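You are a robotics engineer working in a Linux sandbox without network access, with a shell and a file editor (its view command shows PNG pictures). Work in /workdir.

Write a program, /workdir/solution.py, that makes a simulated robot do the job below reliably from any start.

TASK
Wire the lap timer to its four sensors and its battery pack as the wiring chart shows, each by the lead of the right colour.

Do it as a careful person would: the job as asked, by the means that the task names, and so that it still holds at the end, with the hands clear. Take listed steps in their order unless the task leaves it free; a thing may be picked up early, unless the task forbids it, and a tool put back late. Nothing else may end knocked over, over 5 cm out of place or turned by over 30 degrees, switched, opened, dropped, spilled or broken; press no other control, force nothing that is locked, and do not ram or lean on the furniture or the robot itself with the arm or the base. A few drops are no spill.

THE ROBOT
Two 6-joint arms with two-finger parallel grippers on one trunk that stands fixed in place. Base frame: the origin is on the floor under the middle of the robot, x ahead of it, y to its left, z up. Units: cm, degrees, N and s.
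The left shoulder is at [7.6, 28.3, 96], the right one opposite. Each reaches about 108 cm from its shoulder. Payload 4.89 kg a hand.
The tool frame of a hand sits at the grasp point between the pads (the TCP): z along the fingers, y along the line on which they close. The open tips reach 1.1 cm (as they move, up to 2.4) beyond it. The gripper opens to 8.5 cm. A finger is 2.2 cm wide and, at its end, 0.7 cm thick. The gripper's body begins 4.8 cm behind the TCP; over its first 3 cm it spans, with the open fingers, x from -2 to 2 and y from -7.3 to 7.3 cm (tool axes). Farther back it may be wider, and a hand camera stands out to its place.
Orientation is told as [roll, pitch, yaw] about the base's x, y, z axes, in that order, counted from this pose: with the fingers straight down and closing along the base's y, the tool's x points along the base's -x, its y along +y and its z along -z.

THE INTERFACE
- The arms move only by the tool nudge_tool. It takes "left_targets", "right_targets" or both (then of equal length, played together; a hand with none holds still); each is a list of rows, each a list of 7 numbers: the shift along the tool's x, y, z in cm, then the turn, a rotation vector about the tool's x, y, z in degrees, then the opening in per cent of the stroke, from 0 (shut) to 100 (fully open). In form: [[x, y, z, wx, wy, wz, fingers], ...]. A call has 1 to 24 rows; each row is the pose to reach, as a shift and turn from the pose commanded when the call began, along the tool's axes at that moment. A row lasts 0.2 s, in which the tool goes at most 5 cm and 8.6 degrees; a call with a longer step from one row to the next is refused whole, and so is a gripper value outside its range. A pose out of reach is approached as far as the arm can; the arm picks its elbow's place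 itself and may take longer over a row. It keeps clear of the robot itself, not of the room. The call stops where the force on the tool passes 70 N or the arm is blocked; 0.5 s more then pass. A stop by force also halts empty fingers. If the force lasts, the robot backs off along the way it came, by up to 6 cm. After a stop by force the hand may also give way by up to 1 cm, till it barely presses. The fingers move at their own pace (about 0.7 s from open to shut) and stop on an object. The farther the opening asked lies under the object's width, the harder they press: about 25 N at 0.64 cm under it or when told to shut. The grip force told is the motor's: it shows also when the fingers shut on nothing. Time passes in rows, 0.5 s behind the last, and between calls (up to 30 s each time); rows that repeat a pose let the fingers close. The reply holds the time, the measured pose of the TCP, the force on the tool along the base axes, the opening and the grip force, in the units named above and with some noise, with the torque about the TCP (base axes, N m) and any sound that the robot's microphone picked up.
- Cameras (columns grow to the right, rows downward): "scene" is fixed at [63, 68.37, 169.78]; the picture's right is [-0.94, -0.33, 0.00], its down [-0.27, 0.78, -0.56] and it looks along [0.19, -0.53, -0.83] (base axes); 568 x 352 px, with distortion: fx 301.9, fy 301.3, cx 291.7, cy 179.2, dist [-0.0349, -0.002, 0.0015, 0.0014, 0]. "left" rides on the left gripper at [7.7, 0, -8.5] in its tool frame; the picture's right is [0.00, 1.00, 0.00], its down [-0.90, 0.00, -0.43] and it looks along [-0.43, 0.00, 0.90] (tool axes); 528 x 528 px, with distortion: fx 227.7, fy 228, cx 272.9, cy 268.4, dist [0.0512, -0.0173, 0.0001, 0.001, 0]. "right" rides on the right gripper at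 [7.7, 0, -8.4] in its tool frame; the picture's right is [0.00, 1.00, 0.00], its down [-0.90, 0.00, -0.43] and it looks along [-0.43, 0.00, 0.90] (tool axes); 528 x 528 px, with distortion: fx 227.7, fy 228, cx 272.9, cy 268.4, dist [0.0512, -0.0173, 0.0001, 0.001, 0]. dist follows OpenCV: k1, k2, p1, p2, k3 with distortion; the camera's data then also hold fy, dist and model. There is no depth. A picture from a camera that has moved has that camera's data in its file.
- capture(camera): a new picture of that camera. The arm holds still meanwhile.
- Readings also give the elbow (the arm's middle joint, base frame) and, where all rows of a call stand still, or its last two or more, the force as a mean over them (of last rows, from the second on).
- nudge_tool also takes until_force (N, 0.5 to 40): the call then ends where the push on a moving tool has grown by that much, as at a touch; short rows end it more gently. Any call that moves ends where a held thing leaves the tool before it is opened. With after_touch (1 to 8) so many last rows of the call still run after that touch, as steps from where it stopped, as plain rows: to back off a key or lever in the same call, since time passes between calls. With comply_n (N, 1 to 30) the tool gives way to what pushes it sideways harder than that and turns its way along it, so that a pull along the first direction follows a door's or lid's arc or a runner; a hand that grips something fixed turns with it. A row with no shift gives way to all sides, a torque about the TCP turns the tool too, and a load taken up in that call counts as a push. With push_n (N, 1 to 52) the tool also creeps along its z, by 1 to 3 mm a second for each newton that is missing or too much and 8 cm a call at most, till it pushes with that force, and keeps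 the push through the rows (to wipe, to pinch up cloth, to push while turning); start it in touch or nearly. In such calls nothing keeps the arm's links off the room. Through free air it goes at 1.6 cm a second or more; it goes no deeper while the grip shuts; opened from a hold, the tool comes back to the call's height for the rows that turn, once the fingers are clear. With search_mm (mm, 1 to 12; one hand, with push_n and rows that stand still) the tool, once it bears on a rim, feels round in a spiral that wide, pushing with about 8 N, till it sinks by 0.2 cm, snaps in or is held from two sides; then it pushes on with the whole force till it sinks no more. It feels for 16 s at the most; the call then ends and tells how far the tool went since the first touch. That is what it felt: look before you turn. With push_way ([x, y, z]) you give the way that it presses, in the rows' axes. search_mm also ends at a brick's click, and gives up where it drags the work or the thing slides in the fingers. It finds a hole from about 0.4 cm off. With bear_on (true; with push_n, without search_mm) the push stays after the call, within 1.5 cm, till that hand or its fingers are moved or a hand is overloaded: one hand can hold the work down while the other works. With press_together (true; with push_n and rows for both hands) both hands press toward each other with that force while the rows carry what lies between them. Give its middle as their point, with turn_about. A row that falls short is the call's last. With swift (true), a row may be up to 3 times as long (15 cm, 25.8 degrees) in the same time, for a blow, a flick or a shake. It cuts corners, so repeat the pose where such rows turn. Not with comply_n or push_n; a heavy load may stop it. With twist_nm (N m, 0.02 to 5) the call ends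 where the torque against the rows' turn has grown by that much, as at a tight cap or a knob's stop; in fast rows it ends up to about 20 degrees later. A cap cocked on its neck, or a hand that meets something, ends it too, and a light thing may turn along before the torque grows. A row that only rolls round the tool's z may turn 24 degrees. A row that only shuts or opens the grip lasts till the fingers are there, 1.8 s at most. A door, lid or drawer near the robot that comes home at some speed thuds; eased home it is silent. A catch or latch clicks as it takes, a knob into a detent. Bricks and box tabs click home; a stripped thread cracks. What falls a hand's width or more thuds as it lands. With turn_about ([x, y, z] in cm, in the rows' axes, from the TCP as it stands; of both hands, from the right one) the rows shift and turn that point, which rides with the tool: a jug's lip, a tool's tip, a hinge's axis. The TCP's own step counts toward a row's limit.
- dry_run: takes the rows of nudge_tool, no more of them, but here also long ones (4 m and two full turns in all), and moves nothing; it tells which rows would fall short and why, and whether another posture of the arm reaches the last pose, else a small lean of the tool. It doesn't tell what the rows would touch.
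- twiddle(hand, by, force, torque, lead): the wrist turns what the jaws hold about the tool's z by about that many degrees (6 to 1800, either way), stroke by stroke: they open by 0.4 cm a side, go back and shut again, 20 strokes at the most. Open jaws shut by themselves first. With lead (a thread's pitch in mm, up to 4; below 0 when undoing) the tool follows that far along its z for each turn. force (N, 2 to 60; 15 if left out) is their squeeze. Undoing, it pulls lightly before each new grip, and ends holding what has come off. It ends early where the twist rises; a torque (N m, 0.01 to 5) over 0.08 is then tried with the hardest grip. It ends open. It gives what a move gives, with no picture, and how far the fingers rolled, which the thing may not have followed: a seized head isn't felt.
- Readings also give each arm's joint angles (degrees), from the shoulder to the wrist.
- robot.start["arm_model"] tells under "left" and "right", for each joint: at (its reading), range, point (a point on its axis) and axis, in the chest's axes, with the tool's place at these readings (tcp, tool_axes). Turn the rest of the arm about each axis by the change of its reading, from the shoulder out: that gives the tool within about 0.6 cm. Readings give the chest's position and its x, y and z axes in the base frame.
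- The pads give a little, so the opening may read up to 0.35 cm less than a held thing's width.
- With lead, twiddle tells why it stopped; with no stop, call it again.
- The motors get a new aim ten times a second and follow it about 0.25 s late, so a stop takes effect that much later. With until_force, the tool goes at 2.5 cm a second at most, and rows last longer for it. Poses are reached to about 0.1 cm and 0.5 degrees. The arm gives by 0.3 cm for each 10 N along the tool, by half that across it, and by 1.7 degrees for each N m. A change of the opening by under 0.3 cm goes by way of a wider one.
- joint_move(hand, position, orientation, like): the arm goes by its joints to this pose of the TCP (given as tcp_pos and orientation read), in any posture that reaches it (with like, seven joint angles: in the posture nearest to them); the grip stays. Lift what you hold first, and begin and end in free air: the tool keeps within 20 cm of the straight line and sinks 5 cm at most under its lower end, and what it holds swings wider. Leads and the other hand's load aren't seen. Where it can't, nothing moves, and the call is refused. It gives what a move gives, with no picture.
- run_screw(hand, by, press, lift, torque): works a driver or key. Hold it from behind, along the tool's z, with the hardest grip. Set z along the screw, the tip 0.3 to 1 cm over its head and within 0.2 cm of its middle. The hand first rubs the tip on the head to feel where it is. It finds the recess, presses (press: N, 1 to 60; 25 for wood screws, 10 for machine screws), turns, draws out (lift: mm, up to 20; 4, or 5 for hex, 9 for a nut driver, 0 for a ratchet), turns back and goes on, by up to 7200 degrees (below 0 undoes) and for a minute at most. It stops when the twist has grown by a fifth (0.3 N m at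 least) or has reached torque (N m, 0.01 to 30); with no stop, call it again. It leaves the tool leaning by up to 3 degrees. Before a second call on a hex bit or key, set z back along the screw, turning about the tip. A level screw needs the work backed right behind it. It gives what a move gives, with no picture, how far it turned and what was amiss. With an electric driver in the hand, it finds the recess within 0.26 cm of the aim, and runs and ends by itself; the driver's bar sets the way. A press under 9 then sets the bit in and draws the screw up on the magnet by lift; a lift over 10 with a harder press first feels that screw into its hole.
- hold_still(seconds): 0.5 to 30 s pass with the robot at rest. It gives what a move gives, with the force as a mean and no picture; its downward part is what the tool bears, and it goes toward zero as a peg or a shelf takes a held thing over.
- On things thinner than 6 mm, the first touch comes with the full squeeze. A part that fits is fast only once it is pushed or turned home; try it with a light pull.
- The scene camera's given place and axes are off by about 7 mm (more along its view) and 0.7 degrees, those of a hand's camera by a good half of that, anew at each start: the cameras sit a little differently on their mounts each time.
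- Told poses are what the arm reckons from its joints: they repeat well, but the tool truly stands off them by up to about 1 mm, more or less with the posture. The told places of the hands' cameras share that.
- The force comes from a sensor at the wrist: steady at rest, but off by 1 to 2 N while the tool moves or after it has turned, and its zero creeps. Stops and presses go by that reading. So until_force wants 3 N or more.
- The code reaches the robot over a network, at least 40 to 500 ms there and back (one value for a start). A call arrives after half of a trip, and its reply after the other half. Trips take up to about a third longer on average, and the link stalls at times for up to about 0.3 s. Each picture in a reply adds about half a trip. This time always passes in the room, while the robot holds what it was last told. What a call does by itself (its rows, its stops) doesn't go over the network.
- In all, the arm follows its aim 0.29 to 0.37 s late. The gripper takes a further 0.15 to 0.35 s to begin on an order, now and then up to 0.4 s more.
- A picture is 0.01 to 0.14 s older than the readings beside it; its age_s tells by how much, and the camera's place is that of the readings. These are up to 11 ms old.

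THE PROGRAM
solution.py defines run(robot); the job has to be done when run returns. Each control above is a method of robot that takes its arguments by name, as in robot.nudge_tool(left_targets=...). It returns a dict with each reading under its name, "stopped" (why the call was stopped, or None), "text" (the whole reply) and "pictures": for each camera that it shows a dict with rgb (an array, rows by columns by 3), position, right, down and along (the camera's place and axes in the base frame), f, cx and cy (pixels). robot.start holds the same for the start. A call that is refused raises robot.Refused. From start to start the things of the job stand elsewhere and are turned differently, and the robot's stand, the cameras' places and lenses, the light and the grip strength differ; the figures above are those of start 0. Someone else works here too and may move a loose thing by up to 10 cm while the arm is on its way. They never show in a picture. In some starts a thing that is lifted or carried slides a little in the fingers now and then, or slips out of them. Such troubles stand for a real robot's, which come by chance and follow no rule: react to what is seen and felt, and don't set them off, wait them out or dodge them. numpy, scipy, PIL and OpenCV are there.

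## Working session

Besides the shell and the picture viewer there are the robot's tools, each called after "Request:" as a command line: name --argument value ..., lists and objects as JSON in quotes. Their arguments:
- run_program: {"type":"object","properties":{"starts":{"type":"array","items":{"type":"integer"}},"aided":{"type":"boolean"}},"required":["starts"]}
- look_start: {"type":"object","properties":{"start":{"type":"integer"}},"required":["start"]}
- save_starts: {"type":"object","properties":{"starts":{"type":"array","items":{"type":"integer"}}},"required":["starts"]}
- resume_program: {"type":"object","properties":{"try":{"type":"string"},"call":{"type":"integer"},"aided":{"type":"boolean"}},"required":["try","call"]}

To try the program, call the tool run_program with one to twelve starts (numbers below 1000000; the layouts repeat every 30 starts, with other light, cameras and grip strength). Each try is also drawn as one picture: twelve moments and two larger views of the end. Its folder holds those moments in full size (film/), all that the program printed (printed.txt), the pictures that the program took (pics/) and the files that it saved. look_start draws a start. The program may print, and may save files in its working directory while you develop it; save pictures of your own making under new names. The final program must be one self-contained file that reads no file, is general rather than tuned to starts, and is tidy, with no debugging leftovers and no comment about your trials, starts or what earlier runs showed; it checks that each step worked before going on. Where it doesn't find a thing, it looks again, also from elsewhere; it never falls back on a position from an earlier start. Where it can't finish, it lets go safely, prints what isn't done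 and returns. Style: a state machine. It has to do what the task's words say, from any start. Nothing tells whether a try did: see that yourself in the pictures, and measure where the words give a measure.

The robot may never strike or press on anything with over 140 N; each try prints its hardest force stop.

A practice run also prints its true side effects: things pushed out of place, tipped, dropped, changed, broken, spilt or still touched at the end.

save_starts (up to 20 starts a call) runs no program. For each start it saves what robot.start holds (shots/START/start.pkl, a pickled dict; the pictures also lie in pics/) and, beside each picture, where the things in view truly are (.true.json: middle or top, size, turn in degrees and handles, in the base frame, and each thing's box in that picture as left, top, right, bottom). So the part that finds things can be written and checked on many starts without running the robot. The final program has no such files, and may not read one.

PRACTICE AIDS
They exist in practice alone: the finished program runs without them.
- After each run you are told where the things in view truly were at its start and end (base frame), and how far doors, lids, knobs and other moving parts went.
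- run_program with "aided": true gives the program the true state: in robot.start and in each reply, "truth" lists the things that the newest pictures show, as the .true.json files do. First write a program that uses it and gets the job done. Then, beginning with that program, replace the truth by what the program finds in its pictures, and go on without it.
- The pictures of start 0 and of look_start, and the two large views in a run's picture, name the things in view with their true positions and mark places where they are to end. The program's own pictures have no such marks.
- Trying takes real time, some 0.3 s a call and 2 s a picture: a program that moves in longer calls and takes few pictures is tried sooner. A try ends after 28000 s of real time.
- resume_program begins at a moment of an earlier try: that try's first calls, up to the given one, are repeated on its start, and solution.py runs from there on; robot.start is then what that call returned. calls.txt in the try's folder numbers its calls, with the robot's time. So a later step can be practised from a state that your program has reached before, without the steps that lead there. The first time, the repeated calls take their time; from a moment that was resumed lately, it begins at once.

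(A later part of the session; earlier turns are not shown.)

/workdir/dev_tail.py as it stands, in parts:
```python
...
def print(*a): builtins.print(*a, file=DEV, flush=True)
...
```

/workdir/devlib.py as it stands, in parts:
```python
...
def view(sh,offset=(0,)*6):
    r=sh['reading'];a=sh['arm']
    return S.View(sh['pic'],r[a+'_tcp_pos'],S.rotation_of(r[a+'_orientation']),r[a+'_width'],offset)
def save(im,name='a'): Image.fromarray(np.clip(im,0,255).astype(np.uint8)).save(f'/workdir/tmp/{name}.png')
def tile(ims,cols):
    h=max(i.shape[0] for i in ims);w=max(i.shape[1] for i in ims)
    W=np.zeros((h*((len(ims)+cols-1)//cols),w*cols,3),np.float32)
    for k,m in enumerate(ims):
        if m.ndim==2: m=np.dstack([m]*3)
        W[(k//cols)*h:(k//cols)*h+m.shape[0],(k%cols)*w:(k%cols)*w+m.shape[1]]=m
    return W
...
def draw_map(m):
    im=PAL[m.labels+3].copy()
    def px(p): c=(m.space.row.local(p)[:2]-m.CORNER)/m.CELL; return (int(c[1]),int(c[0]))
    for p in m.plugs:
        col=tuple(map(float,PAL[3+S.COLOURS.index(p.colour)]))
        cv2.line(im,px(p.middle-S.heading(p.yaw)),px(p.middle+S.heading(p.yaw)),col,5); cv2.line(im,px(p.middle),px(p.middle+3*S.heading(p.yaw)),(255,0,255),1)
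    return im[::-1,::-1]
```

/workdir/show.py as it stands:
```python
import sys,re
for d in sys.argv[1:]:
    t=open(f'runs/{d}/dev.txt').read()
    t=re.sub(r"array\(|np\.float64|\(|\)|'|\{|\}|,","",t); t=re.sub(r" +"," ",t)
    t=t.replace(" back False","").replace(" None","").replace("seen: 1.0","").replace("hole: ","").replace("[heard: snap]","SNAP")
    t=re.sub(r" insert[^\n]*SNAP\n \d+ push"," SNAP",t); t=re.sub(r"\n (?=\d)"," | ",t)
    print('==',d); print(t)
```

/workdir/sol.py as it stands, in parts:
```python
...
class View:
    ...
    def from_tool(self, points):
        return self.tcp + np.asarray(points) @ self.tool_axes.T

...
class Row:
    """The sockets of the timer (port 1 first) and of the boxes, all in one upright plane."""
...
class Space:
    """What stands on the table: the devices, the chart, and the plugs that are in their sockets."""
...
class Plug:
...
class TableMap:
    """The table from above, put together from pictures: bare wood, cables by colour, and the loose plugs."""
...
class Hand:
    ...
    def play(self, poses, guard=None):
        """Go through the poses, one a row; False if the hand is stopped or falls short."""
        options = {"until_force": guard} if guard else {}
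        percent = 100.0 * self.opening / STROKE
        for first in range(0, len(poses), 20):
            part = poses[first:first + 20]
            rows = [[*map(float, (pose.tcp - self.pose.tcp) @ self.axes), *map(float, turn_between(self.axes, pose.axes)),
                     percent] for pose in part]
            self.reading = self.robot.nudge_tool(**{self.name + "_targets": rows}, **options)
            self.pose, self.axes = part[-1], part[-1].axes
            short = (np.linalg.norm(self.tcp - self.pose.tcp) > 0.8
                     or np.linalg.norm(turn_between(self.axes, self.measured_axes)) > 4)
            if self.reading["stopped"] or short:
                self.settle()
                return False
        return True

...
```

```bash
cd /workdir && cat >> devlib.py <<'E'
def load(run):
    d=pickle.load(open(f'/workdir/runs/{run}/log.pkl','rb'))
    d['Row']=S.Row(*d['row']) if d['row'] else None
    d['space']=S.Space(d['Row'],d['chart']) if d['chart'] is not None else None
    d['by']={e['n']:e for e in d['log']}
    return d
def logview(d,e):
    m=d['mounts'][e['arm']]
    return view(e,np.median(m,0) if m else np.zeros(6))
def maps(run,which=None,cols=4,crop=(slice(60,280),slice(30,650))):
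    d=load(run); ims=[]
    for n,labels,plugs in d['maps']:
        if which and n not in which: continue
        m=S.TableMap(d['space']); m.labels=labels.astype(int); m.plugs=[S.Plug(*p) for p in plugs]
        im=np.ascontiguousarray(draw_map(m)[crop]); cv2.putText(im,str(n),(300,30),0,0.9,(255,255,255),2); ims.append(im)
    save(tile(ims,cols))
def pics(run,ns,cols=3,crop=(slice(None),slice(None)),scale=1):
    d=load(run); ims=[]
    for n in ns:
        while 'pic' not in d['by'][n]: n-=1
        im=cv2.resize(np.ascontiguousarray(np.rot90(d['by'][n]['pic']['rgb'],2)[crop]).astype(np.float32),None,fx=scale,fy=scale,interpolation=cv2.INTER_CUBIC); cv2.putText(im,str(n),(5,25),0,0.8,(255,255,255),2); ims.append(im)
    save(tile(ims,cols))
E
python3 -c "
from devlib import *
maps('011_start1',(20,41,61,83,103,147,166,185,207,255,273,293,327,346,360,378),3)"; python3 show.py 011_start5 | cut -c1-300 | sed 's/stopped in row.*got/STOP/'
```

```text
== 011_start5
blue: 0 5 red: 1 7 white: 2 6 green: 3 9 yellow: 4 8 [ 81.8 -10.97 77.57] [104.42 -18.11 73.88 5.88] [4 2]
20 t=40 wall=44 yellow right cable 26 [ 85.57 -43.2 ] tilt 30 yaw 93 cost 10.0 [ 74.56 -65.25] 93 | 27 picked w: 0.27 dz: 0.12 cost: 10.0 tilt: 30.0
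41 t=103 wall=139 blue right plug [ 89.93 -63.56] tilt 20 yaw -24 cost 0.0 0 | 48 picked w: 1.4 dz: 0.12 cost: 0.0 tilt: 20.0 | 53 aim [0.0 -0.03 0.15]  | 55 SNAP gap: -1.29
62 t=177 wall=253 blue right plug [ 81.59 -46.33] tilt 10 yaw -70 cost 0.5 5 | 69 picked w: 1.29 dz: 0.11 cost: 0.5 tilt: 10.0 | 74 aim [-0.0 0.18 0.24]  | 76 push gap: -0.62 | 79 aim [-0.0 0.15 0.18]  | 81 push gap: -0.62 | 84 aim [-0.0 0.18 0.21]  | 86 push gap: -0.61 | 89 aim [-0.0 0.18 0.21]  | 
blue lead: its plug did not go into the socket | 96 let_go STOP []
103 t=286 wall=433 blue left plug [70.24 8.81] tilt 20 yaw 60 cost 0.0 5 | 110 picked w: 1.33 dz: 0.05 cost: 0.0 tilt: 20.0 | 114 aim [-0.0 0.12 0.09]  | 116 push gap: -0.98 | 119 aim [-0.0 0.09 0.09]  | 121 push gap: -1.16 | 124 aim [-0.0 0.12 0.12]  | 126 push gap: -1.12 | 129 aim [-0.0 0.09 0.12]
blue lead: its plug did not go into the socket | 136 let_go STOP []
147 t=380 wall=555 blue left plug [71.22 8.23] tilt 20 yaw -138 cost 0.0 5 | 154 picked w: 1.29 dz: 0.03 cost: 0.1 tilt: 20.0 | 155 carry STOP []
blue lead: it caught on something | 158 let_go STOP []
169 t=430 wall=605 blue left plug [71.53 5.34] tilt 20 yaw 94 cost 0.0 5 | 177 picked w: 1.33 dz: 0.04 cost: 0.0 tilt: 20.0 | 178 carry STOP []
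blue lead: it caught on something | 181 let_go STOP []
192 t=481 wall=659 blue left plug [72.15 4.45] tilt 20 yaw 66 cost 0.0 5 | 200 picked w: 1.33 dz: 0.03 cost: 0.0 tilt: 20.0 | 201 carry STOP []
blue lead: it caught on something | 204 let_go STOP []
215 t=531 wall=741 blue left cable 4 [70. -0.4] tilt 0 yaw 53 cost 10.0 [ 66.82 -15.54] 53 | 223 picked w: 0.27 dz: 0.06 cost: 10.0 tilt: 0.0
235 t=580 wall=843 yellow right plug [ 71.18 -35.33] tilt 20 yaw -72 cost 6.0 8
yellow lead: the fingers did not get down beside it | 239 picked w: 2.89 dz: 1.26 cost: 6.0 tilt: 20.0
246 t=602 wall=872 yellow right plug [ 68.7 -34.44] tilt 20 yaw -64 cost 7.0 8 | 253 picked w: 1.29 dz: 0.69 cost: 6.7 tilt: 20.0 | 257 aim [0.0 -0.03 0.09]  | 259 SNAP gap: -1.11
266 t=647 wall=963 yellow right plug [ 72.38 -36.33] tilt 20 yaw -100 cost 0.0 4 | 274 picked w: 1.29 dz: 0.09 cost: 0.0 tilt: 20.0 | 278 aim [0.0 0.0 0.09]  | 280 SNAP gap: -1.2
287 t=701 wall=1059 green left plug [92.83 18.07] tilt 20 yaw 16 cost 0.0 3 | 294 picked w: 1.4 dz: 0.04 cost: 0.0 tilt: 20.0 | 298 aim [0.0 -0.09 0.06]  | 300 SNAP gap: -1.12
306 t=765 wall=1141 green right plug [76.25 17.79] tilt 20 yaw 48 cost 0.3 9 | 314 picked w: 1.33 dz: 0.11 cost: 0.3 tilt: 20.0 | 319 aim [0.0 -0.03 0.06]  | 321 SNAP gap: -1.03
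330 t=838 wall=1235 red left plug [103.19 17.07] tilt 25 yaw -34 cost 0.2 1 | 337 picked w: 1.4 dz: 0.03 cost: 0.25 tilt: 25.0 | 342 aim [0.0 -0.06 0.06]  | 344 SNAP gap: -1.13
349 t=903 wall=1308 red left plug [94.38 20.27] tilt 35 yaw 26 cost 0.8 7 | 356 picked w: 1.4 dz: 0.04 cost: 0.75 tilt: 35.0 | 361 aim [0.0 -0.06 0.0]  | 363 SNAP gap: -1.12
369 t=973 wall=1403 white left plug [92.52 33.97] tilt 20 yaw 16 cost 0.0 6 | 376 picked w: 1.4 dz: 0.04 cost: 0.0 tilt: 20.0 | 380 aim [-0.0 0.03 0.09]  | 382 SNAP gap: -1.21
387 t=1034 wall=1474 white left plug [79.39 35.72] tilt 20 yaw 52 cost 0.0 2 | 394 picked w: 1.4 dz: 0.05 cost: 0.0 tilt: 20.0 | 399 aim [0.0 -0.06 0.03]  | 401 SNAP gap: -1.16
415 t=1114 wall=1561 blue right plug [ 70.77 -13.36] tilt 20 yaw 78 cost 0.0 5 | 423 picked w: 1.4 dz: 0.12 cost: 0.0 tilt: 20.0 | 427 aim [-0.0 0.18 0.15]  | 429 SNAP gap: -1.35
436 t=1173 wall=1663 blue right plug [ 70.93 -13.19] tilt 20 yaw 80 cost 0.0 5
All five leads are plugged in.
end 445 t=1196 wall=1680 red: 2 green: 2 blue: 8 yellow: 4 white: 2
```

View /workdir/tmp/a.png

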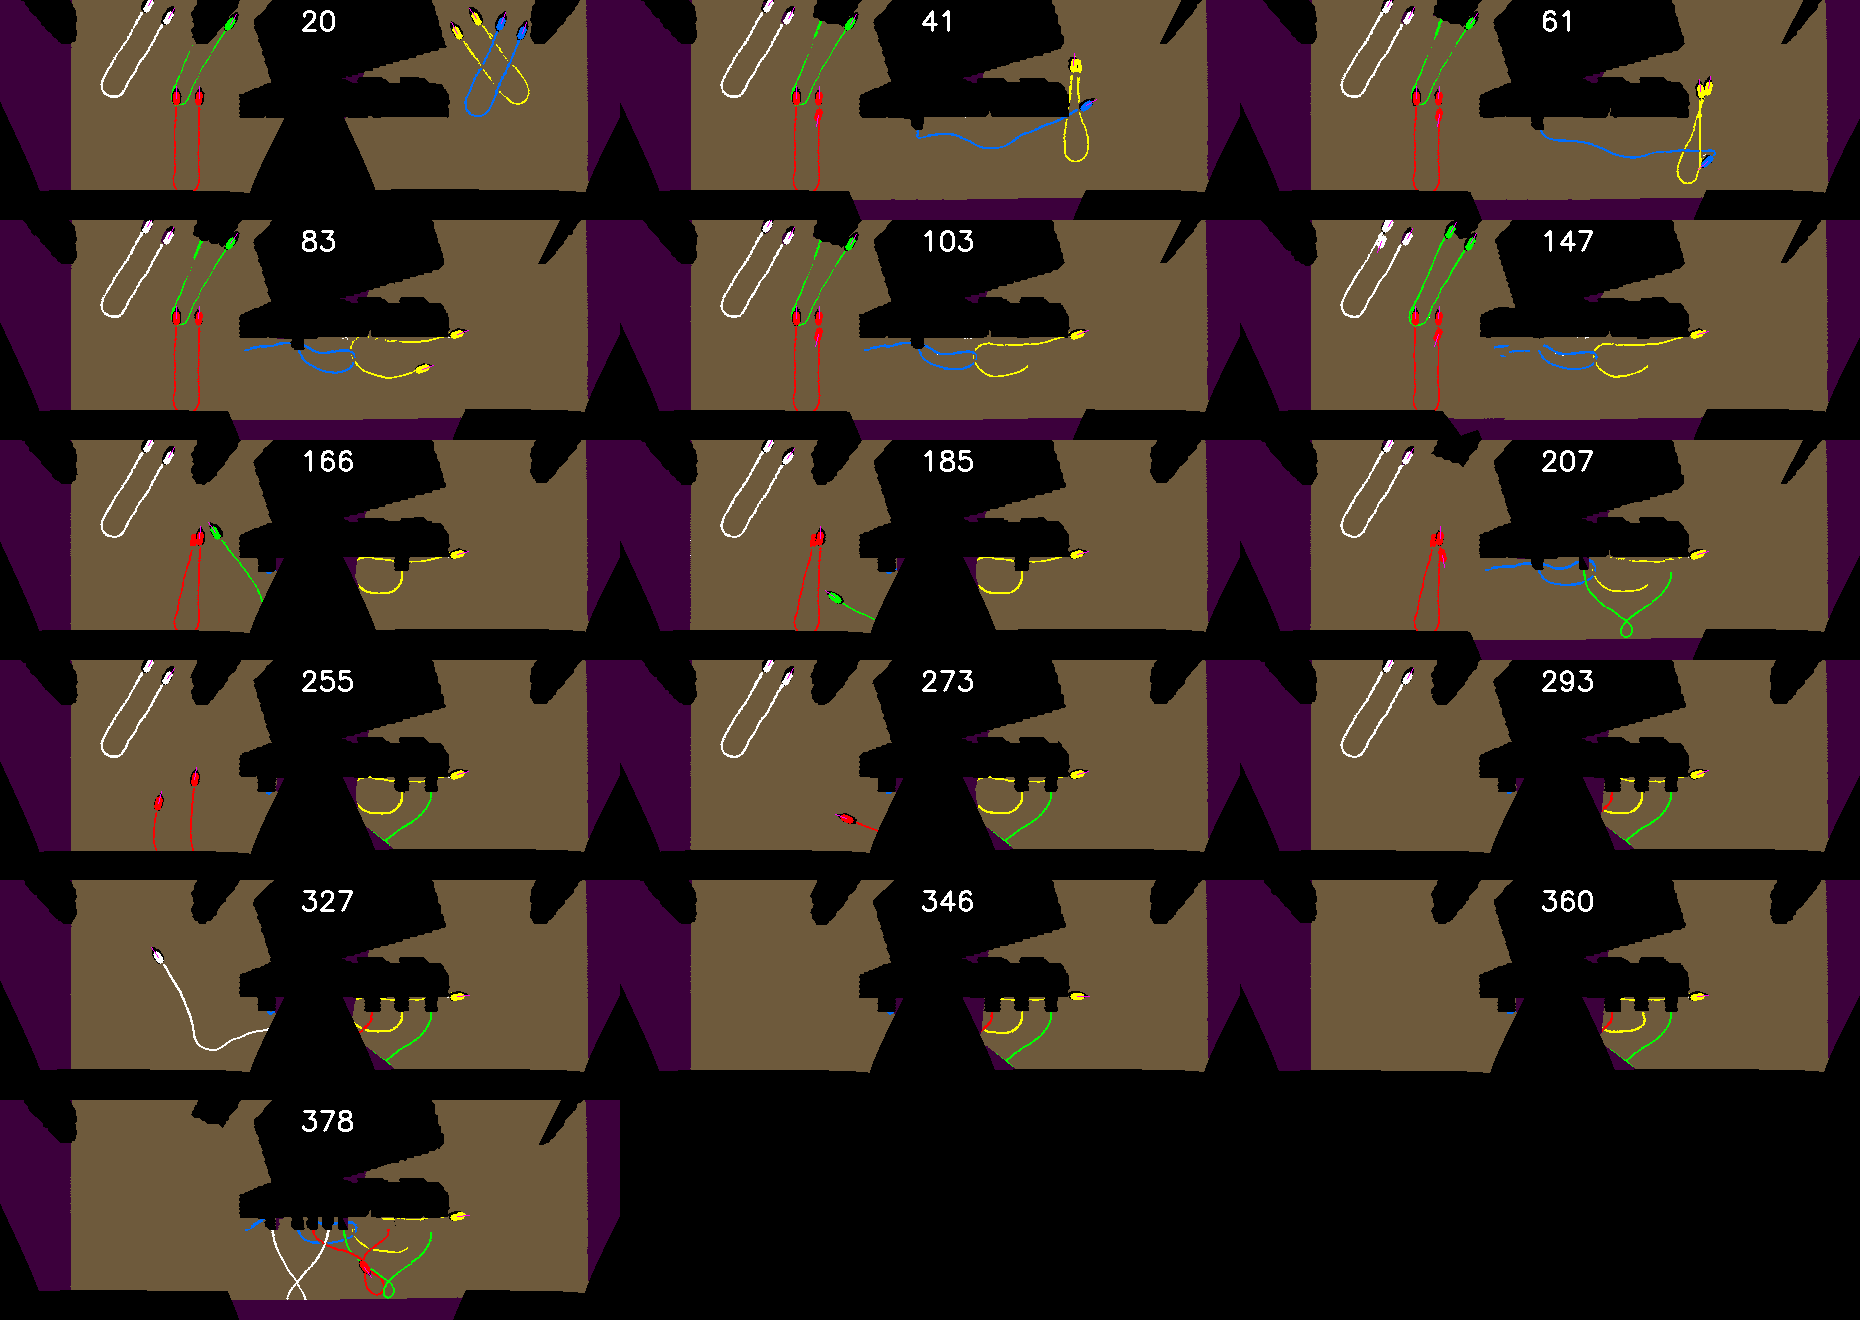

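```bash
cd /workdir && cat > t_held.py <<'E'
from devlib import *
np.set_printoptions(linewidth=200,precision=2,suppress=True)
for run in sys.argv[1:]:
    d=load(run); print('==',run)
    for e in d['log']:
        if 'pic' in e and e['state']=='insert' and e['truth']:
            v=logview(d,e); c=v.from_tool(e['held'])
            T=[t for t in e['truth'] if t['name']==e['colour']+' plug']
            if not T: print(e['n'],'no truth'); continue
            t=min(T,key=lambda t:np.linalg.norm(t['centre']-c))
            nxt=[d['by'][k] for k in range(e['n']+1,e['n']+3) if k in d['by'] and 'kw' in d['by'][k]]
            print(e['n'],e['colour'],e['arm'][0],e['tilt'],np.array(t['centre'])-c,t['tilt'],t['yaw'],'w',v.width,[('S' if 'snap' in x['reading']['text'] else '')+str(np.round(x['reading'][e['arm']+'_ft_force']))[1:-1] for x in nxt][-1:])
E
python3 t_held.py 011_start1 011_start5; python3 - <<'E'
from devlib import *
d=load('011_start5')
for n in (90,91,92,93,155,178,201): 
    e=d['by'][n]; print(n,e['state'],e.get('kw') and {k:(v if k=='until_force' else (len(v),np.round(v[-1],1).tolist())) for k,v in e['kw'].items()},e['reading']['text'][:330].replace('\n',' '))
pics('011_start5',(74,79,84,89,114,119,124,129),4,(slice(130,350),slice(145,365)),2)
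E
```

```text
== 011_start1
32 blue r 20 [0.08 0.   0.11] 90 -90.0 w 1.4 ['S-1.  0.  1.']
74 blue r 20 [-0.13  0.04  0.15] 91 92.0 w 1.33 ['S 0. -0.  0.']
94 yellow r 20 [ 0.06  0.   -0.02] 90 -89.0 w 1.33 ['S-1. -1.  0.']
159 green l 30 [-0.01 -0.1   0.06] 90 -90.0 w 1.27 ['S-15.   0.   4.']
198 green r 20 [ 0.01 -0.08 -0.  ] 90 -91.0 w 1.33 ['S 0. -1. -0.']
266 red l 20 [ 0.08 -0.14  0.02] 90 -90.0 w 1.27 ['S-0.  0.  1.']
285 red l 20 [-0.08 -0.15  0.08] 90 -90.0 w 1.4 ['S-16.   3.   1.']
305 white l 30 [-0.06 -0.09  0.02] 90 -89.0 w 1.4 [' 1. -1. -3.']
310 white l 30 [-0.22 -0.08  0.  ] 90 -91.0 w 1.4 ['-1. -2. -1.']
315 white l 30 [-0.22 -0.13 -0.04] 86 -89.0 w 1.36 ['-2. -1.  1.']
320 white l 30 [-0.3  -0.13  0.03] 93 -91.0 w 1.33 ['S-0. -0. -0.']
339 white l 20 [ 0.06 -0.08  0.09] 90 -90.0 w 1.4 ['S-1. -1.  1.']
== 011_start5
53 blue r 20 [-0.07  0.02 -0.05] 90 -89.0 w 1.4 ['S-13.  -1.   1.']
74 blue r 10 [-0.09 -0.01  0.24] 100 94.0 w 1.29 ['-1.  0.  1.']
79 blue r 10 [-0.13 -0.02  0.25] 100 95.0 w 1.29 ['-2. -0.  1.']
84 blue r 10 [-0.19  0.01  0.26] 100 94.0 w 1.29 ['-2.  0. -0.']
89 blue r 10 [-0.15 -0.05  0.22] 100 95.0 w 1.29 ['-2. -0.  0.']
114 blue l 20 [-0.09  0.05  0.15] 81 95.0 w 1.33 ['-2.  0.  2.']
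119 blue l 20 [-0.12 -0.    0.14] 81 93.0 w 1.33 [' 4.  0. -0.']
124 blue l 20 [-0.15  0.06  0.17] 82 94.0 w 1.29 [' 4. -1. -1.']
129 blue l 20 [-0.1   0.03  0.21] 83 93.0 w 1.29 [' 3.  0. -2.']
257 yellow r 20 [ 0.04  0.05 -0.04] 90 -89.0 w 1.29 ['S-2. -0.  1.']
278 yellow r 20 [ 0.01 -0.   -0.07] 90 -90.0 w 1.29 ['S-1. -0. -0.']
298 green l 20 [ 0.07 -0.01  0.07] 90 -90.0 w 1.33 ['S-1. -0.  0.']
319 green r 20 [0.05 0.   0.04] 90 -90.0 w 1.29 ['S 0. -1. -0.']
342 red l 25 [ 0.06  0.06 -0.01] 91 -89.0 w 1.33 ['S-2. -2. -0.']
361 red l 35 [0.04 0.01 0.02] 90 -88.0 w 1.4 ['S-1. -1. -0.']
380 white l 20 [0.06 0.01 0.01] 90 -89.0 w 1.4 ['S-2.  0. -1.']
399 white l 20 [0.06 0.01 0.06] 90 -90.0 w 1.4 ['S-13.   3.   2.']
427 blue r 20 [-0.06 -0.06 -0.07] 91 91.0 w 1.33 ['S-16.  -3.   2.']
90 insert {'right_targets': (8, [-2.5, -0.0, -0.1, 0.0, 0.0, 0.0, 0.0]), 'until_force': 6.0} time: 260.9 left_tcp_pos: [84.5, 42.34, 97.99] left_orientation: [0.1, -0.1, 0.1] left_ft_force: [0.0, -0.5, 0.1] left_ft_torque: [0.08, 0.0, 0.0] left_width: 8.5 left_gripper_force: 0.1 left_joint angles: [-10.1, 42.1, 0.0, 55.7, 97.9, 90.1, -9.9] left_elbow: [34.21, 46.31, 127.47] right_tcp_pos: [78.07, 7.98, 79.79] right_orie
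91 insert {'right_targets': (16, [-2.4, 0.0, 0.4, 0.0, 0.0, 0.0, 0.0]), 'until_force': 17.0} time: 264.2 left_tcp_pos: [84.5, 42.34, 97.99] left_orientation: [0.1, -0.1, 0.1] left_ft_force: [0.1, 0.1, 0.2] left_ft_torque: [0.0, 0.02, -0.01] left_width: 8.5 left_gripper_force: 0.1 left_joint angles: [-10.1, 42.1, 0.0, 55.7, 97.9, 90.1, -9.9] left_elbow: [34.21, 46.31, 127.47] right_tcp_pos: [79.23, 8.02, 79.83] right_ori
92 insert {'right_targets': (3, [2.0, 0.0, -0.3, -0.2, -0.0, 0.0, 0.0])} time: 265.6 left_tcp_pos: [84.51, 42.34, 97.98] left_orientation: [0.1, -0.1, 0.1] left_ft_force: [1.0, -0.4, 0.0] left_ft_torque: [0.06, 0.16, -0.01] left_width: 8.5 left_gripper_force: 0.1 left_joint angles: [-10.0, 42.1, 0.0, 55.7, 97.9, 90.1, -9.9] left_elbow: [34.21, 46.31, 127.47] right_tcp_pos: [77.27, 8.02, 79.77] right_
93 let_go {'right_targets': (5, [6.9, 0.0, -1.2, 0.0, 0.0, 0.0, 0.0]), 'until_force': 6.0} time: 269.5 left_tcp_pos: [84.51, 42.34, 97.98] left_orientation: [0.1, -0.1, 0.1] left_ft_force: [-0.2, -0.3, -0.1] left_ft_torque: [0.05, -0.02, 0.02] left_width: 8.5 left_gripper_force: 0.2 left_joint angles: [-10.1, 42.1, 0.0, 55.7, 97.9, 90.1, -9.9] left_elbow: [34.21, 46.31, 127.47] right_tcp_pos: [70.32, 7.91, 79.76] righ
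155 carry {'left_targets': (20, [-3.0, -0.9, -5.1, -35.3, 0.0, -97.1, 0.0]), 'until_force': 6.0} time: 403.9 left_tcp_pos: [70.7, 8.71, 82.46] left_orientation: [0.2, -20.2, -37.1] left_ft_force: [-5.6, -0.2, 0.8] left_ft_torque: [0.04, -0.71, 0.16] left_width: 1.33 left_gripper_force: 27.4 left_joint angles: [14.1, 37.6, 0.0, 97.4, 153.7, 82.5, -21.8] left_elbow: [31.01, 35.0, 129.69] right_tcp_pos: [84.81, -41.57, 98.07] 
178 carry {'left_targets': (20, [-2.1, 1.3, -5.4, 32.9, 0.2, 89.8, 0.0]), 'until_force': 6.0} time: 455.1 left_tcp_pos: [70.31, 4.29, 82.58] left_orientation: [-0.1, -20.0, 4.8] left_ft_force: [6.2, 2.3, -0.3] left_ft_torque: [-0.29, 0.83, -0.1] left_width: 1.33 left_gripper_force: 27.1 left_joint angles: [23.0, 40.7, 0.0, 90.8, 149.4, 99.0, 26.3] left_elbow: [31.2, 30.48, 128.21] right_tcp_pos: [84.81, -41.56, 98.09] ri
201 carry {'left_targets': (20, [-5.1, 3.1, -4.3, 23.2, 0.2, 63.4, 0.0]), 'until_force': 6.0} time: 504.6 left_tcp_pos: [70.24, 3.63, 82.57] left_orientation: [-0.2, -19.7, 0.7] left_ft_force: [5.0, 2.1, -0.7] left_ft_torque: [-0.24, 0.64, -0.09] left_width: 1.33 left_gripper_force: 27.0 left_joint angles: [23.0, 40.8, 0.0, 90.7, 149.8, 97.6, 22.5] left_elbow: [31.3, 30.5, 128.21] right_tcp_pos: [84.8, -41.55, 98.09] rig
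```

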